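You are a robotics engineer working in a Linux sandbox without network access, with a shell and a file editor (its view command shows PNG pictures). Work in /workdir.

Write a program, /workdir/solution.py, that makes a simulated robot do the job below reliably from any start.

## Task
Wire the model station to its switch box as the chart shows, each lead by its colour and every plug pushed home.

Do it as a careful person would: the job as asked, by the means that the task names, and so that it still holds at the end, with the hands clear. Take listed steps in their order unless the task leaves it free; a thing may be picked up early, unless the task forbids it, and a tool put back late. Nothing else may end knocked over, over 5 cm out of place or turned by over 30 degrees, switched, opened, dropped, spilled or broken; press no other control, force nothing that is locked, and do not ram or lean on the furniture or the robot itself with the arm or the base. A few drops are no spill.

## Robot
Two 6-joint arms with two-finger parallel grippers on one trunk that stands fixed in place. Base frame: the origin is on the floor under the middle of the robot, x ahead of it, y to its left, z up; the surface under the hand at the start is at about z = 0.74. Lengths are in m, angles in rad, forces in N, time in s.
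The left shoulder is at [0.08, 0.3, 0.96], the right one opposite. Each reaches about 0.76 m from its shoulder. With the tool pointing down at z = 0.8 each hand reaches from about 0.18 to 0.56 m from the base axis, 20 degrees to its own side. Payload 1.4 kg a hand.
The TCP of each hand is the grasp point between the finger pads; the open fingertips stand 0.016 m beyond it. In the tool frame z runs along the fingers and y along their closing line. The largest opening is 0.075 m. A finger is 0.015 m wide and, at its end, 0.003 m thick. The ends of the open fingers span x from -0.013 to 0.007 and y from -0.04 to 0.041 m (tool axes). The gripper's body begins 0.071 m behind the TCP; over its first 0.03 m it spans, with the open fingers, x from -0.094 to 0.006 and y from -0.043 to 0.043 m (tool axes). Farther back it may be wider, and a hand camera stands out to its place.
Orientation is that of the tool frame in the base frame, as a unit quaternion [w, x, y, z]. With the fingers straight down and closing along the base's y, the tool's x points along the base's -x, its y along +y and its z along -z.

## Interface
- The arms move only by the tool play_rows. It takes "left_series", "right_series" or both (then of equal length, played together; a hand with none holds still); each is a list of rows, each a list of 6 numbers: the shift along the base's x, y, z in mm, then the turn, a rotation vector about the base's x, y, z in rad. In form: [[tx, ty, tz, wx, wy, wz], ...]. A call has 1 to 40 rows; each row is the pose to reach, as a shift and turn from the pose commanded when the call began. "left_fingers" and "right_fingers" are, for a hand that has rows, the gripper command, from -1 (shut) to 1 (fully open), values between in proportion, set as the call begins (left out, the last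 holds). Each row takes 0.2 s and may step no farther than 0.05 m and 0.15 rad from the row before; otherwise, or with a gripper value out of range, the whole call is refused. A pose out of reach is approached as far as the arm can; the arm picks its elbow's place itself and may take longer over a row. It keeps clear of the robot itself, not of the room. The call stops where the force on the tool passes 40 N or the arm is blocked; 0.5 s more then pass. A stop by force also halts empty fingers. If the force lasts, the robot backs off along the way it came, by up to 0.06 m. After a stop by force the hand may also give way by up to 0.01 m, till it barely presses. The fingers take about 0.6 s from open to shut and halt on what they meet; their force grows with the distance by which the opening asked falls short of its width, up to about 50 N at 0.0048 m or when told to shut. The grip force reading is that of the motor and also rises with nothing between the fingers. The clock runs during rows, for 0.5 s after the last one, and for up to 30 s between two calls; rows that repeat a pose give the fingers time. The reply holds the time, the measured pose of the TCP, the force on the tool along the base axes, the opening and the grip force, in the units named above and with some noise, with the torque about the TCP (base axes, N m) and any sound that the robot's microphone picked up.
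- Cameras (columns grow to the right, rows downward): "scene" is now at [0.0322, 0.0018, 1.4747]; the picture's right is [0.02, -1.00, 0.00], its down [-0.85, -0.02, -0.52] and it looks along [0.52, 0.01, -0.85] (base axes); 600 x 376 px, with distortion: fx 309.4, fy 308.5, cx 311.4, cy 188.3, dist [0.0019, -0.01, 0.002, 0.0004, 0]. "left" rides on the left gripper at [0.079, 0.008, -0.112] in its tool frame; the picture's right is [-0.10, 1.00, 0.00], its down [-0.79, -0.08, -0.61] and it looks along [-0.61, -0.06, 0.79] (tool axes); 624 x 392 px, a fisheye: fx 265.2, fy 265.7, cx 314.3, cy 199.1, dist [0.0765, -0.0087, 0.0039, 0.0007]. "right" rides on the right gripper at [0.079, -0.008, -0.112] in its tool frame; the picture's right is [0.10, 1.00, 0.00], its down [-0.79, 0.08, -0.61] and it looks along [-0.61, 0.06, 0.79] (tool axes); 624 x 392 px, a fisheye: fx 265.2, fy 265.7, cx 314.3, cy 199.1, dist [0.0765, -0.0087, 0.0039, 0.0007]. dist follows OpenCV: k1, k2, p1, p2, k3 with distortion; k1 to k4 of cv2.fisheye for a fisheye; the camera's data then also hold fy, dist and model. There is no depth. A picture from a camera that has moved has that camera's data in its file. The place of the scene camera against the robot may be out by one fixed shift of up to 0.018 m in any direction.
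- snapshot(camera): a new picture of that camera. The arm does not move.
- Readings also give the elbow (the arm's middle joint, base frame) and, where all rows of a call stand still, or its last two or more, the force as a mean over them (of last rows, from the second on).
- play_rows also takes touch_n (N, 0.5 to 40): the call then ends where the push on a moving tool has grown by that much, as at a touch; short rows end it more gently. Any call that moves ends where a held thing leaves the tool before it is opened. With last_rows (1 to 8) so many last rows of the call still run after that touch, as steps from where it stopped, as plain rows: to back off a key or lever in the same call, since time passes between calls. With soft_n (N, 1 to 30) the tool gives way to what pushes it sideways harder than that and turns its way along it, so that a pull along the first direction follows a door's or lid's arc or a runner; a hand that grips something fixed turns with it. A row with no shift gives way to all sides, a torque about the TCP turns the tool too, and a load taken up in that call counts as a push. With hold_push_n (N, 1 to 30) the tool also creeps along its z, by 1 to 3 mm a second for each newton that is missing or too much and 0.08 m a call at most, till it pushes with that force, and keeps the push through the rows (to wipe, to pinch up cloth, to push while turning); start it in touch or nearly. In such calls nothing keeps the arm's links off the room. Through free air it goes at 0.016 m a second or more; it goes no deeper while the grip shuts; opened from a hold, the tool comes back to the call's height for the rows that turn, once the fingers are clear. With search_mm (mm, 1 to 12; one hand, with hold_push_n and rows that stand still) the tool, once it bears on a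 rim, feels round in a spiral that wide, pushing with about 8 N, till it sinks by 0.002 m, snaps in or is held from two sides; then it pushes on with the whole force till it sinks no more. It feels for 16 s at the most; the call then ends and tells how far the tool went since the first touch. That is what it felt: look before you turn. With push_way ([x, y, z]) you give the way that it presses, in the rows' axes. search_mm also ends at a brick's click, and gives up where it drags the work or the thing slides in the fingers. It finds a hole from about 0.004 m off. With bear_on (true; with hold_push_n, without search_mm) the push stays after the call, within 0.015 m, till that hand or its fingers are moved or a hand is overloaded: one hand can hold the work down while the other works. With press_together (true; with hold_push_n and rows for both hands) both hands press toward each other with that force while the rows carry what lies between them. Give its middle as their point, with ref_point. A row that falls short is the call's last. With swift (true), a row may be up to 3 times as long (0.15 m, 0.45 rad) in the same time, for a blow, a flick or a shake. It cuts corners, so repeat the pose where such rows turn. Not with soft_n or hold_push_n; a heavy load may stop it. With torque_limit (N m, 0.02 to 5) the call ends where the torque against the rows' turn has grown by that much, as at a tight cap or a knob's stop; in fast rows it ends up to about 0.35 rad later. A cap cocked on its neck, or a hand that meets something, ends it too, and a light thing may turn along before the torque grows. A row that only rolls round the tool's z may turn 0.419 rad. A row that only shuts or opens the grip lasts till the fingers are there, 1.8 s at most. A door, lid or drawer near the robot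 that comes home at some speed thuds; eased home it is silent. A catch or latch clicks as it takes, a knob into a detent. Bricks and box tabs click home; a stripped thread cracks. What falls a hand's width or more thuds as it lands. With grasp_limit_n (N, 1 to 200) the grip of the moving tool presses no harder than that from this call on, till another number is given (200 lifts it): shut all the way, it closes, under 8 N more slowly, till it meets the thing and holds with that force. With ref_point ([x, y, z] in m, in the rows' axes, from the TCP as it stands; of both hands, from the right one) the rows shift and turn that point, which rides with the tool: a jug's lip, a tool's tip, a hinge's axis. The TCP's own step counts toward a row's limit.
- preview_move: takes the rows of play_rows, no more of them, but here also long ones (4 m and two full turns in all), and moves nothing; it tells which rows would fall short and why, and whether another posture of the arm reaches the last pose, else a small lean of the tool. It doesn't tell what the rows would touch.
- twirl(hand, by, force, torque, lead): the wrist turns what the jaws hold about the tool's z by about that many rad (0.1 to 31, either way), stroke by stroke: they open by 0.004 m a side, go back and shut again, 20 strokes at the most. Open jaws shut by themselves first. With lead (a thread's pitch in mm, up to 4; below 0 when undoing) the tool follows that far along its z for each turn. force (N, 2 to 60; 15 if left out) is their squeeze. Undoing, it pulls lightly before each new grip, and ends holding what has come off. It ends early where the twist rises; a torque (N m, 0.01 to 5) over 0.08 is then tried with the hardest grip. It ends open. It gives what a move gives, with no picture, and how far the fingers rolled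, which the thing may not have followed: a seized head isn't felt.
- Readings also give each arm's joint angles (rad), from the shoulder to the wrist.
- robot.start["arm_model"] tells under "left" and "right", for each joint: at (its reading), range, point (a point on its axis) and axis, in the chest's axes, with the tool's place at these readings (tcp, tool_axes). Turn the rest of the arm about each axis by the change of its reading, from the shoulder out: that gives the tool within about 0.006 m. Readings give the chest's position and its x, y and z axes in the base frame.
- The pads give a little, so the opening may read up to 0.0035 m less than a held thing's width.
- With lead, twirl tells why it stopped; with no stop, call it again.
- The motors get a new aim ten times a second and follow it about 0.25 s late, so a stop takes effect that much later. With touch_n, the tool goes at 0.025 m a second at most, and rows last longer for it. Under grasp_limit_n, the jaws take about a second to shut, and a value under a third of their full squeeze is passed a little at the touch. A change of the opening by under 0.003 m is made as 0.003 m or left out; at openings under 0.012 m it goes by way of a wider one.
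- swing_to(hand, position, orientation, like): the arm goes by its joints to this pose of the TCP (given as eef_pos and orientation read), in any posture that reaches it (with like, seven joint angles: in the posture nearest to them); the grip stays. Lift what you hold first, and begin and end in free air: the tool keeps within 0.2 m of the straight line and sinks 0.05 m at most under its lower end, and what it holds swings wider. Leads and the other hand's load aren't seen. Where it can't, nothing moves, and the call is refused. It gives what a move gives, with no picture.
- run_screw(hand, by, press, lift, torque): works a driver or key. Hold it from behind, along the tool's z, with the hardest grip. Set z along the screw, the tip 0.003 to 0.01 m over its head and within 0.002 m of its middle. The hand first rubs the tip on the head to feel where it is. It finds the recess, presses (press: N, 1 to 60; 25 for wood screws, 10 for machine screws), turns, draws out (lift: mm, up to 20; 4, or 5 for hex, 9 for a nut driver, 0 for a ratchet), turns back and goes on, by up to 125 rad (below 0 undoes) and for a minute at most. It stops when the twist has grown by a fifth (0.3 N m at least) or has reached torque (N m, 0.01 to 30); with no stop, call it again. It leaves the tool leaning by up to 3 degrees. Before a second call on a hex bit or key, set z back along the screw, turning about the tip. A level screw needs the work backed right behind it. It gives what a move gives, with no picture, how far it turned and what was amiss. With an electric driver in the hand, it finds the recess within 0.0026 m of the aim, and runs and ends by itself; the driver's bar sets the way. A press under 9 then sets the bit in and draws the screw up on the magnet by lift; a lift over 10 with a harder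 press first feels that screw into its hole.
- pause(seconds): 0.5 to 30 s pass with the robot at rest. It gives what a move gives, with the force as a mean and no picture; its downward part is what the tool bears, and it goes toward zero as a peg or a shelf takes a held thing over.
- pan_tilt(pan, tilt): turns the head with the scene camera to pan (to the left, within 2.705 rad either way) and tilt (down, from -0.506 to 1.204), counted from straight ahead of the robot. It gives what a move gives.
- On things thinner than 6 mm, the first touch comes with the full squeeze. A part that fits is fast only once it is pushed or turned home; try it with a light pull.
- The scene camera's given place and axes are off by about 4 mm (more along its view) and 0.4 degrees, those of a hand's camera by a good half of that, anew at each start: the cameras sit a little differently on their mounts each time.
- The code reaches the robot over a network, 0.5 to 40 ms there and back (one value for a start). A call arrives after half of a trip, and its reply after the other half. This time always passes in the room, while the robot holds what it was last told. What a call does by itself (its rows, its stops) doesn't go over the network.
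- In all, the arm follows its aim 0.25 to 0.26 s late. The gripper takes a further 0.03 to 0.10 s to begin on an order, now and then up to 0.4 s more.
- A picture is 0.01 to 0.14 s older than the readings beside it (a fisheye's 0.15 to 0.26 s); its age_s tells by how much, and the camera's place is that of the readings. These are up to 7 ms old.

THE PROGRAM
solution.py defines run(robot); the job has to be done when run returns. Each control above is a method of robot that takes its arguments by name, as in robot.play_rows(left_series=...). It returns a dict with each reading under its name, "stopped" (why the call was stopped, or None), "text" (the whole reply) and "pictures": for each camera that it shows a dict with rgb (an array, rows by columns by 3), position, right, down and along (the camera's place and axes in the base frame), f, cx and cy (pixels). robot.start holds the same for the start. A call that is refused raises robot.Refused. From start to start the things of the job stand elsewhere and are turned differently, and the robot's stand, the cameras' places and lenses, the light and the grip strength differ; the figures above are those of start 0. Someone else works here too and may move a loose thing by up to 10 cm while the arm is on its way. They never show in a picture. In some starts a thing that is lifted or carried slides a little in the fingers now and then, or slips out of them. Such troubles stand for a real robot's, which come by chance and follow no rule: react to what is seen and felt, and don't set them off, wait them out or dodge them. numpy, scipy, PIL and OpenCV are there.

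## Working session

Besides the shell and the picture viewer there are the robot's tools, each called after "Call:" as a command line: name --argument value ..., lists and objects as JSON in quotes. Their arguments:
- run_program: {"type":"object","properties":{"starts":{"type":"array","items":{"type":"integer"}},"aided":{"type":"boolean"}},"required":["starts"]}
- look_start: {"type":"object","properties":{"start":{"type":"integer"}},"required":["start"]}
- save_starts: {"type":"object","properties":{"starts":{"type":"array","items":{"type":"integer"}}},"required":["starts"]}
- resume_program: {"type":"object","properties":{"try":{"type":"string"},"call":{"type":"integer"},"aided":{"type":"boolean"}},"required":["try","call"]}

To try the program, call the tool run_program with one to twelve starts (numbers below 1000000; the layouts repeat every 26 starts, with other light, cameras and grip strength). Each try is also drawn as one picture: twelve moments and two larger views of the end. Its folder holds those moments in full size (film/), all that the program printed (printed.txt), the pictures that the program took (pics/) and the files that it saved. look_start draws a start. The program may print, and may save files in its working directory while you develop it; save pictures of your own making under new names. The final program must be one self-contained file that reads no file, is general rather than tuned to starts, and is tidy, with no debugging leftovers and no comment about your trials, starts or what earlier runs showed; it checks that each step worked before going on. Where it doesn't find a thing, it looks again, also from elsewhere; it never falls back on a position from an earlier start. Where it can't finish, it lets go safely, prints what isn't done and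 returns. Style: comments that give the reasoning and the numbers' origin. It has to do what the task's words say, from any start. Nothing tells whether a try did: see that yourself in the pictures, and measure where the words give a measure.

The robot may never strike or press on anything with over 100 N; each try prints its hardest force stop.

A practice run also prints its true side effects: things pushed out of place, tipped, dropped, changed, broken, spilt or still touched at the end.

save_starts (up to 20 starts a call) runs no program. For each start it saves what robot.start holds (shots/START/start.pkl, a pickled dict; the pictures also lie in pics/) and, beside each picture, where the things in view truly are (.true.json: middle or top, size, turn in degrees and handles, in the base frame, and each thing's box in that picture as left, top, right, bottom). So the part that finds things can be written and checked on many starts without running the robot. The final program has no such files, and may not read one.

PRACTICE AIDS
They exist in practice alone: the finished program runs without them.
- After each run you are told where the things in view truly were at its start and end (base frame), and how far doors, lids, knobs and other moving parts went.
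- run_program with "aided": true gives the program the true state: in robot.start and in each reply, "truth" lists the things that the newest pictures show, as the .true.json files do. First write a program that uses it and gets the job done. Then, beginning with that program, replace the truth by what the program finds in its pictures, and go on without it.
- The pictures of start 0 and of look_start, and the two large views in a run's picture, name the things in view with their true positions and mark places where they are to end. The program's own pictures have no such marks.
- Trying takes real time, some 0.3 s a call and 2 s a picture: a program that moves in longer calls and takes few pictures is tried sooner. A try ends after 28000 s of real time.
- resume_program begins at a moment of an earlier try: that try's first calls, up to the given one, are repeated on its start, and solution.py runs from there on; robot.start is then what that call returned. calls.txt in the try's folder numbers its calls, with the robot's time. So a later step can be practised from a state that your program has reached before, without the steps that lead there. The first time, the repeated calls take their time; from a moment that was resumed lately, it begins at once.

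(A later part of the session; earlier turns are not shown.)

```bash
cd /workdir && sed -n 1,420p src/e_job.py
```

```text
# ---------------------------------------------------------------- the job

# The chart: each lead's socket on the box and on the station, counted from the left and from 0.
WIRING = {"red": (0, 1), "yellow": (1, 0), "green": (2, 4), "blue": (3, 2), "orange": (4, 6), "black": (5, 3),
          "purple": (6, 5)}
# The chart sets no order. A wired cord loops from the box's front to the station, so outer sockets go first, and the
# two cords that have to cross the middle go last.
ORDER = [("purple", 0), ("purple", 1), ("black", 0), ("orange", 0), ("orange", 1), ("red", 0), ("red", 1),
         ("yellow", 0), ("yellow", 1), ("blue", 0), ("blue", 1), ("green", 0), ("green", 1), ("black", 1)]
# Tilts of the hand in degrees and their cost. 35 suits the fingers' sloping front and keeps the camera off the table;
# steeper ones serve where the camera would meet the robot's body.
TILTS = {35: 0, 31: 0.3, 40: 0.4, 25: 0.5, 15: 0.7, 7: 0.9, 0: 1.1}
PAD = np.array([0.001, 0.0, 0.011])  # the middle of the pads at a lying plug's height, in the tool frame
CORD = 0.27  # m from a plug's tail to its twin's
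# Where a plug can be held: place ahead of its nose, and radius there. Pin and cord serve to draw it out of a heap.
PARTS = {"body": (-BODY / 2, RADIUS), "pin": (0.009, 0.002), "cord": (-BODY - CONE - 0.005, 0.002)}
WIDE, NARROW = 0.008, 0.0045  # room to each side between the open fingers; a plug is placed to about 2 mm
STANDOFF = 0.014  # from the pin's tip to the face while the hand comes down, inside any cord that hangs there
RELAY = 6  # what it costs to lay a plug down and take it again; a fair grip costs under 1


class Grip:
    """How a hand takes a plug: its tilt, its lean, its heading against the plug's, and by which part.

    A direct grip is one with which the plug can go straight into its socket.
    """

    def __init__(self, arm, tilt, lean=0.0, skew=0.0, part="body", margin=WIDE, direct=False):
        self.arm, self.tilt, self.lean, self.skew, self.part, self.margin = arm, tilt, lean, skew, part, margin
        self.direct, self.reversed = direct, abs(skew) > np.pi / 2
        # Steep fingers jut out ahead, so they must sit farther back to stay off the box's upper edge.
        self.along = min(PARTS[part][0], 0.023 * tilt - 0.0225) if direct else PARTS[part][0]
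        # A skewed plug needs more room between the fingers.
        self.opening = 2 * (PARTS[part][1] + margin) + 0.02 * abs(np.sin(skew))

    def pose(self, plug):
        """With the pads around the part of a lying plug and the lowest fingertip on the table."""
        R = tool_axes(plug.yaw + self.skew, self.tilt, self.lean)
        p = plug.at(self.along) - R @ PAD
        p[2] += TABLE - np.vstack(self.arm.fingers((p, R), self.opening))[:, 2].min()
        return p, R

    def held(self):
        """The plug in the tool frame, if it is taken by its body as meant."""
        axis = np.array([-np.cos(self.tilt), 0, np.sin(self.tilt)])
        return Plug(PAD - axis * self.along, axis)


def crowding(view, plug, part, margin):
    """The cost of what lies where the fingers would land and sweep: about 12 for a cord right across."""
    along, radius = PARTS[part]
    across = np.linspace(radius + 0.003, radius + margin + 0.004, 6)
    points = (plug.at(along + np.linspace(-0.014 if part == "body" else -0.009, 0.007, 9))[:, None]
              + np.r_[across, -across][:, None] * unit(np.cross(UP, plug.axis)))
    # Seen at a slant, the plug itself covers some of these places.
    beside = np.abs((points - plug.nose) @ unit(np.cross(plug.axis, plug.middle - view.p))) > radius + 0.0025
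    share = np.where(view.sees(points) & beside, view.sample(view.clutter, points), 0.03).mean()
    return float(np.clip(60 * (share - 0.015), 0, 12))


class Socket:
    """A held plug before its socket; places are those of the pin's tip: depth behind the face, aside, higher."""

    def __init__(self, arm, held, target):
        self.arm, self.held, self.target = arm, held, target
        self.axes = np.array([target.axis, unit(np.cross(UP, target.axis)), UP])
        self.usable = any(self.fits(lean) for lean in rad([0, 10, -10, 20, -20]))

    def fits(self, lean):
        """Lines the plug up with the socket at this lean of the hand; True if the arm can lead it in and push."""
        arm, held, target = self.arm, self.held, self.target
        tilt = np.arctan2(held.axis[2], -held.axis[0])
        R = tool_axes(target.yaw, tilt, lean)
        self.R = rotm(np.cross(R @ held.axis, target.axis)) @ R
        q = arm.angles(*self.pose(PIN))
        # With the elbow bent by less than 0.75 rad, the arm is too near its full reach to be led finely.
        # Steep fingers would meet the station's tall front.
        if q is None or q[2] < 0.75 or tilt < rad(27) and target.nose[2] > TABLE + 0.04:
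            return False
        self.strength = arm.strength(q, target.axis, target.nose)
        return self.strength > 17 and arm.room(*self.pose(-STANDOFF), 0.011) > 0.07

    def pose(self, depth, aside=0.0, higher=0.0):
        return self.target.nose + np.array([depth, aside, higher]) @ self.axes - self.R @ self.held.at(PIN), self.R

    def tip(self):
        return self.axes @ (self.held.moved(*self.arm.pose()).at(PIN) - self.target.nose)

    def press(self, force, *place):
        if not self.arm.press(*self.pose(*place), force * self.target.axis, self.held.at(PIN)):
            raise Setback("the arm was stopped")
        if np.abs(self.tip() - place).max() > 0.012:
            raise Setback("the plug does not meet the face where it should")

    def ease(self):
        """Takes the push down to 2 N, so that the hand does not spring forward when the fingers open."""
        self.arm.press(*self.pose(*self.tip()), 2 * self.target.axis, self.held.at(PIN), step=0.015)

    def back_off(self):
        self.arm.go([self.pose(-STANDOFF, *self.tip()[1:])], step=0.008)


class Job:
    def __init__(self, robot):
        self.robot = robot
        self.arms = [Arm(robot, "left"), Arm(robot, "right")]
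        self.rig = Rig(self.arms)
        self.units = (self.rig.box, self.rig.station)
        self.seated = set()  # of places: (colour, 0 for the box or 1 for the station)
        self.unsure = set()  # those among them where no snap was heard
        self.setbacks = dict.fromkeys(ORDER, 0)
        self.cleared = dict.fromkeys(WIRING, 0)  # how often a lead was moved out of another's way
        self.loose = {colour: [] for colour in WIRING}  # where free plugs were last seen
        self.lost_at = {}  # where to begin looking for a plug that is not in that list
        self.failures = []  # of (place, part) where a grip came to nothing
        self.handled = 0  # counts the times that leads were moved, after which what was seen is stale
        self.tints, self.serves, self.parked = {}, {}, set()
        self.ground = lattice(np.array([0.1, -0.75, TABLE]), np.array([0.003, 0, 0]), np.array([0, 0.003, 0]), 250, 500)
        self.litter = np.full(self.ground.shape[:2], 0.5, np.float32)  # 0 is bare table, 1 anything else

    def home(self, colour, end):
        """The plug as it sits when it is pushed home."""
        return Plug(self.units[end].socket(WIRING[colour][end]), heading(self.units[end].pose[2]))

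    def open_ends(self, colour):
        return [end for end in (0, 1) if (colour, end) not in self.seated]

    def anchor(self, colour):
        """Where the cord is held by a plug that is already home, or None."""
        return next((self.home(colour, end).at(-BODY - CONE) for end in (0, 1) if (colour, end) in self.seated), None)

    # ------------------------------------------------------------ moving

    def clearance(self, arm, p, R, gap=0.028):
        """How near the hand comes to anything but the table under its fingertips."""
        points, radii = arm.hull((p, R), gap)
        gaps = [self.rig.distance(points) - radii, (points[:, 2] - TABLE - radii)[-len(HAND):]]
        for place in self.seated:
            line = self.home(*place).at(-np.linspace(0, BODY + CONE, 5))
            gaps.append(np.linalg.norm(points[:, None] - line, axis=-1).min(1) - radii - RADIUS)
        return min(gap.min() for gap in gaps)

    def park(self, arm):
        """Out to its own side, where it hides nothing and leaves the other arm room."""
        if arm not in self.parked:
            self.travel(arm, np.array([0.27, 0.45 * arm.sign, 1.0]), tool_axes(0, 0))
            self.parked.add(arm)

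    def route(self, arm, p, R, over, via):
        """Up, across at the lowest height that clears the rig, and down."""
        arm.rest = (np.zeros(3), np.eye(3))
        p0, R0 = arm.pose()
        goal = arm.angles(p, R)
        if goal is None:
            raise Setback("out of reach")
        stops = via + [p]
        for height in TABLE + np.arange(over, 0.28, 0.03):
            poses = [(np.r_[at[:2], max(at[2], height)], arm.pose(arm.q + (goal - arm.q) * k / (len(stops) - 1))[1])
                     for k, at in enumerate(stops)]
            poses = [(p0 + 0.02 * UP, R0)] * bool(p0[2] < height - 0.03) + poses
            commands = arm.path([pose for pose in poses if arm.room(*pose) > 0] + [(p, R)])
            # Only the way across is checked: both ends were chosen with the clearance that they can have.
            if all(self.clearance(arm, *arm.pose(q)) > 0.015 and arm.spare(q) > 0.008 for q in commands
                   if min(np.linalg.norm((arm.pose(q)[0] - end)[:2]) for end in (p0, p)) > 0.015):
                break
        return commands

    def travel(self, arm, p, R, **options):
        other = self.arms[arm is self.arms[0]]
        if arm in self.parked and other not in self.parked:
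            self.park(other)
        self.parked.discard(arm)
        arm.move(self.route(arm, p, R, 0.09, [arm.pose()[0]]), hold=2, **options)

    def carry(self, grip, colour, p, R, over):
        """Travels with a plug, a few centimetres at a time, so that a slip or a snag is noticed at once."""
        arm, anchor = grip.arm, self.anchor(colour)
        via = [arm.pose()[0]]
        if anchor is not None and np.linalg.norm(anchor - via[0]) > CORD - 0.06:
            via[0] = via[0] + 0.03 * unit(anchor - via[0])  # a stretched cord leaves no length for rising
        start, end = self.rig.box.local(via[0]), self.rig.box.local(p)
        if start[0] > -0.04 and abs(start[1]) > 0.17 and abs(end[1]) < abs(start[1]) - 0.05 and end[0] < 0:
            via.append(self.rig.box.world([-0.09, start[1], 0.05]))  # keeps what trails off the box's corner
        trail = [arm.command] * 2
        for command in self.route(arm, p, R, over, via):
            arm.move([command], hold=0, step=0.03)
            self.lost_at[colour] = arm.pose()[0]
            self.check_grip(grip)
            # Free, the hand rests up to 12 mm off its command; 22 mm is a pull of about 8 N.
            if arm.lag() > 0.022:
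                arm.move(trail[:-3:-1], step=0.02)
                raise Setback("the cord is caught")
            trail.append(command)

    # ------------------------------------------------------------ seeing

    def look(self, arm, learn=True):
        view = arm.snapshot()
        view.tracked = self.rig.track(arm, view, learn=learn)
        tint = table_colour(view, self.rig)
        self.tints[arm] = self.tints[arm] if tint is None else tint
        even_out(view, self.tints[arm])
        SEEN(self, arm, view)
        return view

    def calibrate(self):
        """Finds the rig with the head, then shows it to each hand's camera from several sides."""
        for arm in self.arms:
            arm.go([(np.array([0.27, 0.45 * arm.sign, 1.0]), tool_axes(0, 0))], opening=0.028)
            self.parked.add(arm)
        for pan, tilt in ((0, 1.0), (0, 0.85), (0.25, 1.0), (-0.25, 1.0)):
            self.robot.pan_tilt(pan=pan, tilt=tilt)
            pose, score = self.rig.locate(View(self.robot.snapshot(camera="scene")["pictures"]["scene"]))
            NOTE("rig", pose, score)
            if score > 0.6:
                break
        else:
            raise Setback("the station is not in sight")
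        self.rig.set(pose)
        # Places against the box and the hand's heading and tilt; the first ones show both rows of sockets whole.
        stands = [(-0.02, 0.02, 0.15, 0, 33), (-0.04, 0.10, 0.12, -15, 33), (-0.05, 0.0, 0.09, 0, 35),
                  (0.02, 0.08, 0.10, 10, 33), (0.02, 0.17, 0.13, -45, 25), (-0.06, 0.2, 0.11, -50, 15)]
        for arm in self.arms:
            good = 0
            for x, y, z, yaw, tilt in stands * 2:
                p, R = self.rig.box.world([x, y * arm.sign, z]), tool_axes(rad(yaw * arm.sign), rad(tilt))
                if good < len(stands) and arm.room(p, R) > 0.05:
                    self.travel(arm, p, R)
                    view = arm.snapshot()
                    if (self.rig.track if good else self.rig.lock)(arm, view):
                        good += 1
                        self.rig.gather(view)
                        tint = table_colour(view, self.rig)
                        self.tints[arm] = self.tints.get(arm) if tint is None else tint
                    NOTE("cal", arm.side, good, getattr(view, "fit", None))
            if good < 3:
                raise Setback(f"the {arm.side} camera does not find the sockets")
        self.rig.learn()

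    def in_sight(self, view, points, steepness, distance):
        rays = view.p - points
        length = np.linalg.norm(rays, axis=-1)
        return ((rays[..., 2] > np.sin(rad(steepness)) * length) & (length < distance) & view.sees(points)
                & ~self.rig.hides(view, points))

    def spot(self, view, colours, around, size):
        """Brings the list of free plugs up to date from a picture of the table around a point."""
        cell = 0.002
        points = lattice(np.r_[around[:2] - size / 2, LYING], np.array([cell, 0, 0]), np.array([0, cell, 0]),
                         *[int(size / cell)] * 2)
        # Flatter than 25 degrees or farther than 0.4 m, a plug is too few pixels to judge.
        useful = self.in_sight(view, points, 25, 0.4)

        def judged(plug):
            """Seen well enough to trust what lies beside it, or that it is gone."""
            off = np.abs(plug.middle - around)[:2].max()
            ends = plug.at(np.array([0.004, -BODY - 0.004]))
            return off < 0.03 or off < size / 2 - 0.02 and self.in_sight(view, ends, 48, 0.35).all()

        for colour in colours:
            anchor, plugs = self.anchor(colour), []
            for plug in spot_plugs(view, colour, points, useful):
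                # A plug in a socket looks like one that lies behind it on the table.
                plugged = any(plug.axis @ home.axis > 0.97
                              and np.linalg.norm(np.cross(plug.middle - view.p, unit(home.middle - view.p))) < 0.014
                              for home in (self.home(colour, 0), self.home(colour, 1)))
                on_rig = self.rig.hides(view, plug.at(np.linspace(-BODY, 0, 3))).any()
                if not plugged and not on_rig and (anchor is None or np.linalg.norm(plug.middle - anchor) < CORD + 0.06):
                    plug.crowding = {(part, margin): crowding(view, plug, part, margin)
                                     for part in PARTS for margin in (WIDE, NARROW)}
                    plug.seen = self.handled if judged(plug) else -1
                    plugs.append(plug)
            NOTE("spot", colour, [(plug.middle, round(np.degrees(plug.yaw)), round(plug.score, 2), plug.seen, round(plug.crowding["body", WIDE], 1)) for plug in plugs])
            old = [plug for plug in self.loose[colour] if not judged(plug)]
            self.loose[colour] = []
            for plug in sorted(plugs + old, key=lambda plug: (plug.seen < self.handled, plug in old, -plug.score)):
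                if all(np.linalg.norm(plug.middle - other.middle) > 0.011 + 0.008 * (plug.seen != other.seen)
                       for other in self.loose[colour]):
                    self.loose[colour].append(plug)
            del self.loose[colour][3:]

    def litter_at(self, points):
        return float(View.pick(self.litter, (points - self.ground[0, 0])[..., :2] / 0.003).mean())

    def overlook(self, spot, turn=0):
        """A picture from above a point with the nearer hand, whose heading can be turned to see round a cord."""
        arms = sorted(self.arms, key=lambda arm: -arm.sign * spot[1] - 0.1 * (arm not in self.parked))
        for tilt in rad([0, 12, 25, 38]):
            for arm in arms:
                for yaw in rad((np.array([-20, 10, -50]) - turn) * arm.sign):
                    R = tool_axes(yaw, tilt)
                    # The part of the picture that the fingers leave free lies about 15 degrees ahead of the tool.
                    p = spot - 0.24 * heading(yaw, tilt + rad(15 - 90)) - R @ [0.079, 0, -0.112]
                    if arm.room(p, R, 0.075) > 0.08 and self.clearance(arm, p, R, 0.075) > 0.02:
                        self.travel(arm, p, R, opening=0.075)
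                        return self.look(arm)
        return None

    def survey(self, spot, turn=0):
        """Notes the free plugs and the bare table around a point."""
        view = self.overlook(np.r_[spot[:2], LYING], turn)
        if view:
            seen = self.in_sight(view, self.ground, 35, 0.4)
            self.litter[seen] = view.sample(cv2.dilate(view.clutter, np.ones((3, 3))), self.ground[seen])
            self.spot(view, [colour for colour in WIRING if self.open_ends(colour)], spot, 0.5)

    def search(self, colour=None, turn=0):
        """Goes over the table: all of it, or from where a lead was lost until it is found."""
        spots = [self.rig.box.world([x, y, 0]) for x, y in
                 [(-0.12, -0.2), (-0.1, -0.33), (0.03, -0.3), (0.17, -0.32), (0.07, -0.1), (-0.11, 0.0), (0.07, 0.1),
                  (0.17, 0.32), (0.03, 0.3), (-0.1, 0.33), (-0.12, 0.2)]]
        if colour:
            near, anchor = self.lost_at.get(colour, self.home(colour, 0).nose), self.anchor(colour)
            spots = [near] + sorted((spot for spot in spots if anchor is None or np.linalg.norm(spot - anchor) < CORD + 0.12),
                                    key=lambda spot: np.linalg.norm(spot - near))
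        for spot in spots:
            self.survey(spot, turn)
            if colour and any(plug.score > 0.6 for plug in self.loose[colour]):
                break

    def standing_out(self, view, colour, end):
        """How far a plug stands out of its socket in a picture; None if it does not show there."""
        home = self.home(colour, end)
        if not view or not view.sees(home.at(-np.linspace(0, BODY + CONE, 5))).all():
            return None
        plug = fit_plug([view], colour, Plug(home.at(-0.003), home.axis), (0.004, 0.0008, 1e-4, 0.03, 1e-3))
        NOTE("inspect", colour, end, (home.nose - plug.nose) * 1000, plug.score, view.tracked)
        return float((home.nose - plug.nose) @ home.axis) if plug.score > 0.4 else None

    def shows_empty(self, view, place):
        """Whether a socket's bare ring and hole show in a picture."""
        face = (self.rig.box_front, self.rig.front)[place[1]]
        return bool(view) and any(np.linalg.norm(owner.world(mark) - self.home(*place).nose) < 0.002
                                  for owner, mark, _ in face.matches(view, 0.003))

    # ------------------------------------------------------------ planning

    def choose_grip(self, plug, place, limit=40):
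        """The cost of the cheapest grip that an arm can take, for a place or for none, and the grip."""
        options = []
        for arm in self.arms:
            for tilt, tilt_cost in TILTS.items():
                if place and (arm, tilt, place) not in self.serves:
                    held = Grip(arm, rad(tilt), direct=True).held()
                    self.serves[arm, tilt, place] = Socket(arm, held, self.home(*place)).usable
                for part, margin in plug.crowding or [("body", WIDE)]:
                    cost = (tilt_cost + plug.crowding.get((part, margin), 0) + 0.7 * (margin == NARROW)
                            + (part != "body") * (0.5 + tilt / 20) - 0.3 * (arm.sign * plug.nose[1] > 0)
                            + sum(1 + 2 * (part == failed) for place, failed in self.failures
                                  if np.linalg.norm(place - plug.middle) < 0.015))
                    for back in (0, 180):
                        direct = self.serves.get((arm, tilt, place), False) and part == "body" and not back
                        if direct or tilt in (35, 15, 0):
                            options += [(cost + RELAY * (not direct) + (lean / 12) ** 2 + (skew / 22) ** 2 * WIDE / margin,
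                                         arm, (tilt, lean, skew + back), part, margin, direct)
                                        for lean in (0, 10, -10, 20, -20, 30, -30) for skew in range(-60, 61, 10)]
        reaches = {}
        for cost, arm, angles, part, margin, direct in sorted(options, key=lambda option: option[0]):
            if cost > limit:
                break
            key = (arm, angles, part)
            if reaches.get(key, True):
                grip = Grip(arm, *wrap(rad(angles)), part, margin, direct)
                p, R = grip.pose(plug)
                reaches[key] = arm.room(p, R) > 0.07 and arm.room(p + 0.03 * UP, R) > 0.04
                if reaches[key] and self.clearance(arm, p, R, grip.opening) > 0.003:
                    return cost, grip
        return 99, None

    def before_socket(self, colour, plug):
        """Whether a plug lies where its twin and the cord would cover it once that is in the box."""
        x, y, _ = self.rig.box.local(plug.middle) - self.rig.box.local(self.home(colour, 0).nose)
        return -0.16 < x < 0 and abs(y) < 0.07

    def under_loop(self, colour, plug):
        """Whether a plug lies where this lead will hang: a loop of 0.27 m bulges 0.11 m to one side."""
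        x, y, _ = self.rig.box.local(plug.middle)
        middle = np.mean([self.rig.box.local(self.home(colour, end).nose)[1] for end in (0, 1)])
        return -0.085 < x < 0.08 and abs(y - middle) < 0.11

    def plan(self, colour, plug, direct=True):
        """The cost of taking this plug for the lead's next socket, or just to move it, and the grip."""
        ends = self.open_ends(colour)
        twins = [other for other in self.loose[colour] if other is not plug][:len(ends) - 1]
        direct = direct and not any(self.before_socket(colour, twin) for twin in twins)
        key = (ends[0], direct, len(self.failures))
        if key not in plug.plans:
            plug.plans[key] = self.choose_grip(plug, (colour, ends[0]) if direct else None)
        cost, grip = plug.plans[key]
        # A lead lies in a U. With the twin on the inner side, turning the plug to the box would put a kink into it.
        outward = np.sign(self.rig.box.local(plug.middle)[1])
        cost += 3 * any(np.cross(plug.axis, twin.middle - plug.middle)[2] * outward < 0 for twin in twins)
        return cost + 12 * max(0.7 - plug.score, 0), grip

    # ------------------------------------------------------------ handling

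    def pick(self, colour, plug, grip):
        """Takes a plug off the table and returns its pose in the tool frame."""
        arm, planned = grip.arm, plug
        p, R = grip.pose(plug)
        height = next(h for h in (0.09, 0.07, 0.05, 0.03) if h < 0.04 or arm.room(p + h * UP, R) > 0.02)
        self.travel(arm, p + height * UP, R, opening=max(grip.opening, 0.028))
        first = self.look(arm)
        # Someone may have moved it by 0.1 m meanwhile.
        self.spot(first, [colour], plug.middle, 0.28)
        self.lost_at[colour] = plug.middle
        plug = min(self.loose[colour], key=lambda new: np.linalg.norm(new.middle - planned.middle), default=None)
        if plug is None or np.linalg.norm(plug.middle - planned.middle) > 0.02 or plug.axis @ planned.axis < 0.95:
            raise Setback("the plug is not where it was")
        self.loose[colour].remove(plug)
        p, R = grip.pose(plug)
        arm.go([(p + 0.024 * UP, R)], hold=2, step=0.025, opening=grip.opening)
        plug = fit_plug([first, self.look(arm)], colour, plug, (0.002, 0.002, 0.0005, 0.05, 1e-3),
                        (0.02, 0.02, 0.001, 0.3, 1e-3))
        NOTE("plug", plug.middle, plug.axis, plug.score, self.truth(colour))
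        if plug.score < 0.3:
            raise Setback("the plug is not where it was")
        p, R = grip.pose(plug)
```

```bash
cd /workdir && sed -n 420,800p src/e_job.py; cat src/y_dev.py src/z_rec.py build.sh
```

```text
        p, R = grip.pose(plug)
        for height in (0.02, 0.017, 0.014, 0.009, 0.004, 0):
            arm.step(p + height * UP, R)
        arm.press(p, R, -3 * UP, PAD)
        NOTE("down", (arm.pose()[0] - p) * 1000, arm.force)
        self.handled += 1
        if arm.pose()[0][2] > p[2] + 0.006:
            raise Setback("a finger has landed on something")
        arm.grip(0)
        p, R = arm.pose()
        # The pads turn the plug square to themselves.
        axis = unit(np.cross(R[:, 1], UP))
        axis *= np.sign(axis @ plug.axis)
        held = Plug(np.r_[(plug.at(grip.along) - axis * grip.along)[:2], LYING], axis).seen_from(p, R)
        held.nose[1] = 0
        self.check_grip(grip)
        # Drawn backward first, the pin does not lift a cord that lies over it.
        lift = [(p + 0.004 * UP - 0.012 * axis, R), (p + 0.025 * UP - 0.022 * axis, R)]
        if grip.part == "pin" or any(arm.room(*pose) < 0.05 or self.clearance(arm, *pose, arm.gap) < 0.006 for pose in lift):
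            lift = [(p + 0.025 * UP, R)]
        arm.go(lift, step=0.012)
        self.check_grip(grip)
        NOTE("held", held.nose, held.axis, arm.gap)
        return held

    @staticmethod
    def check_grip(grip):
        # The 12 mm body reads 10.8 mm in the soft pads; its tail or a cord reads far less, a cord beside it more.
        least, most = (0.0097, 0.0122) if grip.part == "body" else (0.001, 0.0122)
        if not least < grip.arm.gap < most:
            raise Setback(f"the fingers do not hold the plug by its {grip.part} ({grip.arm.gap} m)")

    def let_go(self, arm):
        """Opens the fingers a little and lifts them off, straight up where the arm can."""
        if arm.shut:
            arm.grip(max(0.022, arm.gap + 0.008))
        p, R = arm.pose()
        ways = [p + rise * UP - (0.04 - rise) * R[:, 2] for rise in (0.04, 0.02, 0)]
        arm.go([(max(ways, key=lambda way: min(arm.room(way, R), 0.02)), R)], step=0.02)

    def lay_down(self, grip, colour, place):
        """Lays the held plug on bare table, out of the way of the place at hand and where a good grip can be taken."""
        arm, anchor, ends = grip.arm, self.anchor(colour), self.open_ends(colour)
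        target, here = self.home(colour, ends[0]), arm.pose()[0]
        upright = Grip(arm, grip.tilt, 0, np.pi * grip.reversed, grip.part, direct=grip.direct)
        sooner = {other for other, _ in ORDER[:ORDER.index((colour, ends[0]))] if self.open_ends(other)} | {place[0]}
        sooner.discard(colour)
        now = np.arctan2(-arm.pose()[1][0, 1], arm.pose()[1][1, 1]) - upright.skew  # the plug's present heading
        options = []
        # The top reaches 0.13 m or more before the box.
        for x in np.arange(-0.1, 0.17, 0.02):
            for y in np.arange(-0.42, 0.43, 0.03):
                for yaw in rad(np.arange(-120, 121, 30)):
                    plug = Plug(self.rig.box.world([x, y, RADIUS]) + heading(yaw) * BODY / 2, heading(yaw))
                    line = plug.at(np.arange(-0.048, 0.025, 0.006))
                    if self.rig.distance(line).min() > 0.02 and (
                            anchor is None or np.linalg.norm(plug.at(-BODY - CONE) - anchor) < CORD - 0.05):
                        litter = self.litter_at(line[:, None] + np.arange(-0.024, 0.025, 0.004)[:, None] * heading(yaw + np.pi / 2))
                        cost = 30 * litter + 3 * np.linalg.norm(plug.nose - here) + 3 * self.before_socket(colour, plug)
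                        if sooner:
                            cost += 10 * any(self.under_loop(other, plug) for other in sooner) + abs(wrap(yaw - now))
                        else:
                            cost += 3 * np.linalg.norm(plug.nose - target.nose) + 0.4 * abs(yaw)
                        options.append((cost + sum(np.linalg.norm(at - plug.middle) < 0.04 for at, _ in self.failures), plug))
        possible = []
        for cost, plug in sorted(options, key=lambda option: option[0]):
            if possible and (cost > min(option[0] for option in possible) or len(possible) > 60):
                break
            p, R = upright.pose(plug)
            if min(arm.room(p, R), arm.room(p + 0.06 * UP, R)) > 0.07 and self.clearance(arm, p, R) > 0.01:
                possible.append((cost + min(self.choose_grip(plug, (colour, ends[0]), 2.5)[0] + 0.3, 7), plug, p, R))
        if not possible:
            raise Setback("no place to lay the plug down")
        cost, plug, p, R = min(possible, key=lambda option: option[0])
        NOTE("lay", plug.middle, np.degrees(plug.yaw), cost)
        self.carry(grip, colour, p + 0.022 * UP, R, 0.06)
        self.look(arm)
        for height in (0.014, 0.008, 0.004, 0.0015):
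            arm.step(p + height * UP, R)
        self.let_go(arm)
        self.lost_at[colour] = plug.middle

    def withdraw(self, arm):
        """After a setback: lowers what the hand holds as far as there is room, lets go and gets clear."""
        p, R = arm.pose()
        if arm.shut and arm.gap > 0.001:
            for drop in np.arange(p[2] - TABLE - 0.022, 0, -0.01):
                if all(arm.room(p - h * UP, R) > 0 and self.clearance(arm, p - h * UP, R) > 0.006 for h in (drop, drop / 2)):
                    arm.play(arm.path([(p - drop * UP, R)]), step=0.015)
                    break
        if arm.shut or p[2] < TABLE + 0.08:
            self.let_go(arm)

    def feel_plug(self, socket, aside):
        """Learns where the held plug's pin truly is, by a touch on the face beside the socket and a picture."""
        arm, target = socket.arm, socket.target
        for depth in (-0.012, -0.008, -0.003, 0.002):
            arm.step(*socket.pose(depth, aside))
        socket.press(5, 0.002, aside, 0)
        NOTE("touch", socket.tip() * 1000, arm.force)
        rest = arm.rest
        view = self.look(arm, learn=False)
        seen = find_nose(view, socket.held.moved(*arm.pose()), 0.006)
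        # The picture gives the nose's direction; the touch puts it one pin's length before the face.
        ray = seen.nose - view.p
        seen.nose = view.p + ray * ((target.at(-PIN) - view.p) @ target.axis) / (ray @ target.axis)
        NOTE("nose", socket.held.nose, seen.seen_from(*arm.pose()).nose, seen.score, view.tracked, self.truth(self.colour))
        socket.held, arm.rest = seen.seen_from(*arm.pose()), rest
        HELD(self, arm, view, self.colour, socket.held, "touch")
        face = socket.tip()[0]
        arm.go([socket.pose(-0.01, aside)], step=0.008)
        return face

    def find_hole(self, grip, socket, face):
        """Pokes where the hole most likely is, ruling out each place where the pin meets the face."""
        arm = socket.arm
        places = np.stack(np.meshgrid(*[np.arange(-0.006, 0.0061, 0.0005)] * 2), -1)
        # The pin is placed to about 1.3 mm, now and then worse, and less well in height.
        spread = ((places / [0.0011, 0.0015]) ** 2).sum(-1)
        belief = np.exp(-spread / 2) + 0.05 * np.exp(-spread / 12)
        for poke in range(10):
            aim = places.reshape(-1, 2)[cv2.GaussianBlur(belief, (0, 0), 2).argmax()]
            for depth in (-0.008, -0.0065, -0.005):
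                arm.step(*socket.pose(depth, *aim))
            self.check_grip(grip)
            if not poke:
                HELD(self, arm, self.look(arm), self.colour, socket.held, "aim")
            for depth in (-0.004, -0.0028, -0.0016, -0.0004):
                arm.step(*socket.pose(depth, *aim))
            lead, landed = arm.lead, socket.tip()
            arm.step(*socket.pose(0.0015, *aim))
            arm.lead = lead
            socket.press(5, 0.002, *aim)
            first = socket.tip()
            if socket.tip()[0] > face + 0.001:
                socket.press(8, socket.tip()[0] + 0.002, *socket.tip()[1:])
            NOTE("poke", aim * 1000, landed * 1000, first * 1000, socket.tip() * 1000, face * 1000, arm.force)
            if socket.tip()[0] > face + 0.004:
                return
            # The hole's funnel would have caught the pin within 1.4 mm.
            belief *= 1 - 0.9 * np.exp(-(np.linalg.norm(places - landed[1:], axis=-1) / 0.0014) ** 4)
            arm.go([socket.pose(-0.012, *aim)], step=0.008)
        raise Setback("the pin does not find the hole")

    def push(self, socket):
        """Pushes ever harder until the plug snaps; then once more, since it can snap a little short of home."""
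        arm, centre = socket.arm, socket.tip()[1:]
        for force in [*range(11, socket.strength - 1, 3), socket.strength]:
            socket.press(force, min(socket.tip()[0] + 0.002, PIN + 0.001), *centre)
            NOTE("push", force, socket.strength, socket.tip() * 1000, arm.force, arm.sounds, self.truth(self.colour))
            if "snap" in arm.sounds:
                socket.press(min(force + 4, socket.strength), PIN + 0.001, *centre)
                break
        socket.ease()
        NOTE("eased", socket.tip() * 1000, arm.gap, arm.sounds)

    def fresh_grip(self, arm, target):
        """The Socket for an arm that grips a plug which already stands in it; None if it cannot."""
        sockets = (Socket(arm, Grip(arm, rad(tilt), direct=True).held(), target) for tilt in TILTS)
        return next((socket for socket in sockets if socket.usable), None)

    def regrip(self, socket, depth):
        """Grips a plug afresh that stands in its socket, which lets it line itself up with the hole."""
        arm, target = socket.arm, socket.target
        arm.grip(0.02)
        arm.settle(*socket.pose(depth))
        arm.grip(0)
        self.check_grip(Grip(arm, 0))
        socket.held = Plug(target.at(depth - PIN), target.axis).seen_from(*arm.pose())

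    def push_home(self, place, socket):
        """From here on the plug stays in its socket, whatever happens. One that is held askew jams, hence two tries."""
        arm = socket.arm
        self.seated.add(place)
        self.unsure.add(place)
        try:
            self.push(socket)
            again = "snap" not in arm.sounds and self.fresh_grip(arm, socket.target)
            if again:
                self.regrip(again, min(socket.tip()[0], PIN - 0.002))
                self.push(again)
        except Setback as setback:
            self.report(place, setback)
            arm.play([arm.q])
        if "snap" in arm.sounds:
            self.unsure.discard(place)
        self.let_go(arm)

    def insert(self, grip, place, held):
        arm, (colour, end) = grip.arm, place
        socket = Socket(arm, held, self.home(*place))
        if not socket.usable:
            raise Setback("the socket is out of this grip's reach")
        # 15 mm aside, the plug's rim shows against the plain face and not against the gold ring.
        aside = 0.015 * (arm.sign if (3 - WIRING[colour][end]) * arm.sign < 3 else -arm.sign)
        self.carry(grip, colour, *socket.pose(-STANDOFF, aside), 0.085 + 0.02 * end)
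        self.look(arm)
        socket.target = self.home(*place)
        arm.sounds = ""
        try:
            self.find_hole(grip, socket, self.feel_plug(socket, aside))
        except Setback:
            socket.back_off()
            raise
        self.push_home(place, socket)

    def reseat(self, place, out):
        """Pushes a plug home that stands out of its socket, with the arm that can push harder there."""
        sockets = [self.fresh_grip(arm, self.home(*place)) for arm in self.arms]
        socket = max(filter(None, sockets), key=lambda socket: socket.strength, default=None)
        if socket is None:
            raise Setback("the socket is out of reach")
        arm, self.colour = socket.arm, place[0]
        p, R = socket.pose(PIN - out)
        self.travel(arm, p + 0.03 * UP, R, opening=0.022)
        self.look(arm)
        for height in (0.022, 0.016, 0.01, 0.004):
            arm.step(p + height * UP, R)
        arm.sounds = ""
        try:
            self.regrip(socket, PIN - out)
        except Setback:
            self.let_go(arm)
            raise
        self.push_home(place, socket)

    def handle(self, place, colour, plug, grip):
        """A plug goes into its socket, or to a better place."""
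        arm = grip.arm
        self.colour = colour  # DEV
        NOTE("grip", place, colour, arm.side, grip.part, grip.margin, np.degrees([grip.tilt, grip.lean, grip.skew]), grip.direct, plug.middle, [round(c) for c in plug.crowding.values()])
        try:
            held = self.pick(colour, plug, grip)
            twins, self.loose[colour] = self.loose[colour], []
            if grip.direct:
                try:
                    self.insert(grip, place, held)
                    # The twin has been dragged along as far as the cord made it.
                    anchor = self.anchor(colour)
                    away = (twins[0] if twins else plug).middle - anchor
                    self.lost_at[colour] = anchor + away * min(1, (CORD - 0.02) / np.linalg.norm(away))
                    return
                except Setback as setback:
                    if arm.gap < 0.0097:
                        grip.part = "cord"  # it has slid in the fingers, but may still be carried to a good place
                    self.check_grip(grip)
                    self.report(place, setback)
                    self.failures.append((plug.middle, grip.part))
            self.lay_down(grip, colour, place)
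        except Setback:
            self.failures.append((plug.middle, grip.part))
            raise

    # ------------------------------------------------------------ the whole job

    def report(self, place, setback):
        self.setbacks[place] += 1
        print(f"!{len(self.robot.calls)} {place[0]}{place[1]}: {setback}")

    def recover(self, place):
        """Looks for a plug that is neither home nor in the list."""
        colour, turn = place[0], 40 * (self.setbacks[place] % 2)
        self.search(colour, turn)
        if not self.loose[colour]:
            out = self.standing_out(self.overlook(self.home(*place).middle, turn), *place)
            if out is None:
                raise Setback("no free plug in sight")
            self.reseat(place, max(out, 0))

    def advance(self, place):
        """One step toward filling a socket: look, move another lead's plug out of the way, or take a plug."""
        colour = place[0]
        if not self.loose[colour]:
            return self.recover(place)
        obstacles = [(other, plug) for other in WIRING if other != colour and self.cleared[other] < 3
                     for plug in self.loose[other] if plug.score > 0.6 and self.under_loop(colour, plug)]
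        options = [(*self.plan(other, plug, False), other, plug) for other, plug in obstacles]
        # One that is hard to take is better left where it is.
        options = [option for option in options if option[0] < RELAY + 6] or [
            (*self.plan(colour, plug), colour, plug) for plug in self.loose[colour]]
        NOTE("options", [(o[2], round(o[0], 1)) for o in options])
        _, grip, other, plug = min(options, key=lambda option: option[0])
        if grip is None:
            self.loose[colour] = []
            raise Setback("the plug cannot be reached")
        if plug.seen < self.handled:
            plug.seen = self.handled
            return self.survey(plug.middle)
        self.cleared[other] += other != colour
        self.handle(place, other, plug, grip)
        if other != colour:
            self.survey(plug.middle)
        elif place in self.unsure:
            self.check(place)

    def check(self, place):
        """Looks at a plug that is taken to be home, from several sides if need be, and sees to it if it is not."""
        outs, empty = [], False
        for turn in (0, 45, -25):
            view = self.overlook(self.home(*place).middle, turn)
            out = self.standing_out(view, *place)
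            if out is not None and out < 0.003 and place not in self.unsure:
                return
            outs += [] if out is None else [out]
            empty = empty or self.shows_empty(view, place)
        if empty and not outs:
            self.seated.remove(place)
            self.unsure.discard(place)
            self.lost_at[place[0]] = self.home(*place).middle
            raise Setback("the plug has come out")
        if outs or place in self.unsure:
            self.unsure.add(place)
            self.reseat(place, max(np.median(outs), 0) if outs else 0.003)
            # A plug that had snapped before, or snapped unheard, is home if it shows so after the hardest push.
            out = self.standing_out(self.overlook(self.home(*place).middle), *place) if place in self.unsure else None
            if out is not None and out < 0.001:
                self.unsure.discard(place)

    def attempt(self, step, place):
        """Runs a step; whatever goes wrong in it, the hands end empty and clear."""
        try:
            step(place)
        except (Setback, self.robot.Refused) as setback:
            self.report(place, setback)
            for arm in self.arms:
                for _ in range(2):
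                    try:
                        self.withdraw(arm)
                        break
                    except (Setback, self.robot.Refused):
                        pass

    def wire(self):
        for _ in range(200):
            todo = [(colour, end) for colour, end in ORDER
                    if self.open_ends(colour)[:1] == [end] and self.setbacks[colour, end] < 9]
            if not todo:
                break
            # A plug that gives trouble waits for the others, which may be what is in its way.
            self.attempt(self.advance, min(todo, key=lambda place: self.setbacks[place] // 4))

    def inspect(self):
        """Looks at every plug once more, since handling the others may have drawn it out."""
        doubts = sorted(self.seated, key=lambda place: self.home(*place).nose[1])
        while doubts:
            place = doubts.pop(0)
            if place not in self.unsure:
                view = self.overlook(self.home(*place).middle)
                outs = {other: self.standing_out(view, *other) for other in [place] + doubts
                        if np.linalg.norm(self.home(*other).middle - self.home(*place).middle) < 0.12}
                fine = [other for other, out in outs.items() if out is not None and out < 0.003 and other not in self.unsure]
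                doubts = [other for other in doubts if other not in fine]
                if place in fine:
                    continue
            self.attempt(self.check, place)

    def run(self):
        self.calibrate()
        self.search()
        for _ in range(3):
            self.wire()
            self.inspect()
            if len(self.seated - self.unsure) == len(ORDER):
                break
        for arm in self.arms:
            self.park(arm)
        print("!seated", len(self.seated), "unsure", self.unsure, "missing", set(ORDER) - self.seated, self.handled, sum(self.setbacks.values()), len(self.robot.calls))


def run(robot):
    Job(robot).run()


LOG = []
def TRACE(arm, q):
    LOG.append(("move", arm.side, q.copy(), arm.q.copy(), len(arm.robot.calls) - 1))
    r = arm.reply
    if r["stopped"] or "out of reach" in r["text"]:
        print("STOP", len(arm.robot.calls), [l for l in r["text"].split("\n") if "stopped" in l or "reach" in l])
def SEEN(job, arm, v):
    v.call = len(job.robot.calls) - 1
    LOG.append(("view", "", arm.side, v.call, v.p, v.R, arm.pose(), arm.gap, job.tints[arm], job.robot.last.get("truth"), job.rig.state, v.tracked, getattr(v, "fit", None)))
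def HELD(job, arm, v, colour, held, tag):
    LOG.append(("held", tag, colour, v.call, held.nose.copy(), held.axis.copy()))
def NOTE(*a):
    def f(x):
        if isinstance(x, (float, np.floating)): return "%.4g" % x
        if isinstance(x, (list, tuple)): return "(" + " ".join(f(y) for y in x) + ")"
        if isinstance(x, np.ndarray): return "[" + " ".join(("%.4f" if np.abs(x).max() < 1.001 else "%.1f") % y for y in x) + "]"
        return str(x)
    print(len(_REC[0].calls), *[f(x) for x in a], flush=True)
def _truth(job, colour):
    return [(np.array(t["centre"]), t["tilt"]) for t in job.robot.last.get("truth") or [] if colour + " plug" in t["name"]] or ""
Job.truth = _truth
_REC = []


import pickle as _pk, traceback as _tb
np.set_printoptions(precision=4, suppress=True, linewidth=200)
class _Rec:
    def __init__(s, robot):
        s.robot, s.calls, s.start, s.Refused = robot, [], robot.start, robot.Refused
    def __getattr__(s, name):
        def call(**k):
            r = getattr(s.robot, name)(**k)
            d = dict(r)
            if d.get("pictures"):
                d["pictures"] = {c: {**p, "rgb": cv2.imencode(".png", np.asarray(p["rgb"], np.uint8))[1]} for c, p in d["pictures"].items()}
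            s.calls.append((name, k, d))
            if name == 'snapshot': s.last = r
            return r
        return call
_run = run
def run(robot):
    rec = _Rec(robot); _REC.append(rec)
    import sys, io
    out, sys.stdout = sys.stdout, open("dev.txt", "w")
    try:
        _run(rec)
    except Exception:
        print(_tb.format_exc()); raise
    finally:
        sys.stdout.close(); sys.stdout = out
        print("".join(l for l in open("dev.txt") if l.startswith("!"))[-600:])
        _pk.dump((dict(robot.start), rec.calls, globals().get("LOG")), open("log.pkl", "wb"))
#!/bin/bash
# usage: build.sh [extra files]
cat src/a_geom.py src/b_arm.py src/c_rig.py src/d_plug.py "$@" > solution.py
python -m py_compile solution.py
```

```bash
cd /workdir && ls runs | tr '\n' ' '; ls runs/016_start13; cat story.sh part.sh; ./story.sh 016_start13 | cut -c1-170 | head -70
```

```text
003_start4 004_start4 005_start1 005_start3 005_start4 005_start9 006_start21 007_start21 008_start21 009_start4 010_start4 011_start4 012_start4 013_start4 014_start21 014_start4 015_start8 016_start0 016_start10 016_start13 016_start14 016_start16 016_start17 016_start19 016_start2 016_start21 016_start3 016_start4 016_start8 calls.txt
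dev.txt
film.png
printed.txt
solution.py
#!/bin/bash
# story.sh RUN [from to]: the grips, lays and setbacks of a try
awk -v a=${2:-0} -v b=${3:-99999} '{n=$1; sub(/^!/,"",n); if ($1=="STOP") n=$2; if (n+0>=a && n+0<=b) print}' runs/$1/dev.txt | grep -E "^[0-9]+ (grip|lay|eased)|^!|^STOP" | sed -E 's/ 0\.74[0-9]+\]/]/g; s/([0-9]\.[0-9]{3})[0-9]/\1/g; s/\.0([] ])/\1/g; s/ 0.008 / /; s/True/D/; s/False/R/; s/eased \[([-0-9.]+).*\] /in \1 /; s/hand out of reach, approached as far as the arm can//' | cut -c1-150
#!/bin/bash
awk -v a=$2 -v b=$3 '{n=$1; sub(/^!/,"",n); if ($1=="STOP") n=$2; if (n+0>=a && n+0<=b) print}' runs/$1/dev.txt | grep -vE "${4:- spot | options }" | sed -E 's/([0-9]\.[0-9]{3})[0-9]*/\1/g' | cut -c1-${5:-200}
52 grip (purple 0) purple right body [35 0 0] D [0.529 -0.144] (0 0 7 10 0 0)
112 in 13.7 0.011 : snap
116 grip (purple 1) purple right body [35 0 0] D [0.486 -0.167] (0 0 0 1 0 0)
159 in 15 0.011 : snap
163 grip (black 0) black right body [35 0 0] D [0.411 -0.201] (0 0 0 0 0 0)
212 in 14.2 0.011 : snap
216 grip (orange 0) orange right body [35 0 0] D [0.297 -0.127] (0 0 0 0 0 0)
263 in 13.6 0.011 : snap
267 grip (orange 1) orange right body 0.004 [35 0 0] D [0.348 -0.125] (7 6 0 0 2 3)
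312 in 14 0.011 : snap
317 grip (red 0) red left body [35 0 -180] R [0.296 0.301] (0 0 0 0 0 0)
330 lay [0.319 0.138] -120 0.585
346 grip (red 0) red right body [40 0 -10] D [0.319 0.249] (0 0 0 0 0 0)
!477 red0: the pin does not find the hole
477 lay [0.320 0.078] 30 0.985
495 grip (red 0) red left body [35 0 0] D [0.316 0.082] (0 0 0 0 10 12)
!499 red0: the plug is not where it was
500 grip (red 0) red right body [35 0 0] D [0.252 0.084] (5 5 12 12 0 0)
557 in 15.5 0.011 : snap
562 grip (red 1) red left body [35 0 0] D [0.307 0.114] (0 0 0 1 0 0)
607 in 14.5 0.011 : snap
611 grip (yellow 0) yellow left body [35 0 0] D [0.347 0.377] (0 0 0 0 0 0)
667 in 14.3 0.011 : snap
671 grip (yellow 1) yellow left body [35 0 0] D [0.383 0.383] (0 0 0 0 0 0)
716 in 14 0.011 : snap
720 grip (blue 0) blue left body [35 20 20] D [0.667 0.406] (0 0 1 2 0 0)
777 in 14.2 0.011 : snap
785 grip (blue 1) blue left pin [0.000 0.000 0.000] R [0.423 0.367] (10 8 0 1 12 12)
798 lay [0.316 0.287] 60 1.458
814 grip (blue 1) blue left body [35 0 0] D [0.316 0.284] (0 0 0 0 0 0)
869 in 13.8 0.011 : snap
!903 green0: no free plug in sight
!963 green0: no free plug in sight
!993 green0: no free plug in sight
1023 grip (green 0) green left cord 0.004 [15 0 0] R [0.451 0.340] (12 12 9 8 4 0)
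1036 lay [0.393 0.408] 0 0.243
1049 grip (green 0) green left body [35 0 0] D [0.404 0.367] (0 0 0 0 0 0)
1098 in 12.9 0.011 
1109 in 14.3 0.011 : snap
1113 grip (green 1) green left body 0.004 [35 0 0] D [0.337 0.310] (2 0 1 2 0 0)
1161 in 14.9 0.011 : snap
1166 grip (black 1) black right body [35 0 0] D [0.429 -0.185] (0 0 0 0 0 0)
1213 in 15.4 0.011 : snap
!seated 14 unsure set() missing set() 18 5 1237
```

```bash
cd /workdir && cat dv.py | head -80; python -c "
import pickle
p=pickle.load(open('poses.pkl','rb'))
print(type(p))
for k in (p if isinstance(p,dict) else range(len(p))): print(k, p[k])
"
```

```text
import pickle,time,sys,json,glob
from mont import *
for f in ('a_geom','b_arm','c_rig','d_plug'): exec(open(f'src/{f}.py').read())
exec(open('devlib.py').read())
np.set_printoptions(precision=4,suppress=True,linewidth=200)
def load(run):
    d=sorted(glob.glob(f'runs/{run}*'))[-1]
    st,C,L=pickle.load(open(d+'/log.pkl','rb'))
    return st,C,L
def picture(C,i):
    (c,p),=C[i][2]['pictures'].items()
    return {**p,'rgb':cv2.imdecode(p['rgb'],1)}
def logview(C,l):
    v=View(picture(C,l[3])); v.p,v.R=l[4],l[5]; v.table=l[8]; v.tag=l[1]; v.hand=l[6]; v.gap=l[7]; v.truth=l[9]; v.state=l[10]
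    p,R=v.hand
    for sg in (1,-1): v.cover(((np.vstack([FINGER*[1,0,1],FINGER])+[0,v.gap/2,0])*[1,sg,1])@R.T+p,2)
    v.free[int(0.74*len(v.free)):,125:499]=0
    even_out(v,v.table); v.call=l[3]; return v
def zoom(view,pt,s=6,h=30,pts=(),w=None,gamma=.7):
    w=w or h
    c=np.round(view.project(pt)).astype(int)-[w,h]
    im=cv2.copyMakeBorder((255*(view.rgb[...,::-1]/255)**gamma).astype(np.uint8),400,400,400,400,0)
    c=np.clip(c,-390,[600,380])
    im=cv2.resize(im[c[1]+400:c[1]+400+2*h,c[0]+400:c[0]+400+2*w],None,fx=s,fy=s,interpolation=cv2.INTER_CUBIC)
    for e in pts: cv2.circle(im,tuple(np.round((view.project(e)-c+.5)*s-.5).astype(int)),2,(0,255,255),-1)
    return im[::-1,::-1].copy() if view.fisheye else im
<class 'list'>
0 [0.524  0.0168 0.    ]
1 [ 0.53   -0.0048  0.    ]
2 [0.534  0.1032 0.    ]
3 [ 0.485976   -0.05759988 -0.01      ]
4 [ 0.54    0.0024 -0.01  ]
5 [0.486  0.0456 0.    ]
6 [ 0.472  -0.0624  0.    ]
7 [ 0.522024   -0.00719988  0.01      ]
8 [ 0.434 -0.06   0.   ]
9 [0.468  0.0144 0.    ]
10 [ 0.514   0.1008 -0.01  ]
11 [0.544 0.    0.   ]
12 [0.48  0.048 0.   ]
13 [0.534  0.0984 0.    ]
14 [ 0.48   -0.0936  0.    ]
15 [ 0.474  -0.0432 -0.01  ]
16 [0.428  0.0552 0.    ]
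17 [ 0.528  -0.0504 -0.01  ]
18 [ 0.476  -0.1416  0.    ]
19 [ 0.426  -0.0648  0.    ]
20 [ 0.532  -0.0504  0.    ]
21 [0.578 0.096 0.   ]
22 [0.548  0.0048 0.    ]
23 [0.534 0.    0.   ]
24 [0.518  0.0048 0.    ]
25 [ 0.486  -0.0432 -0.01  ]
```

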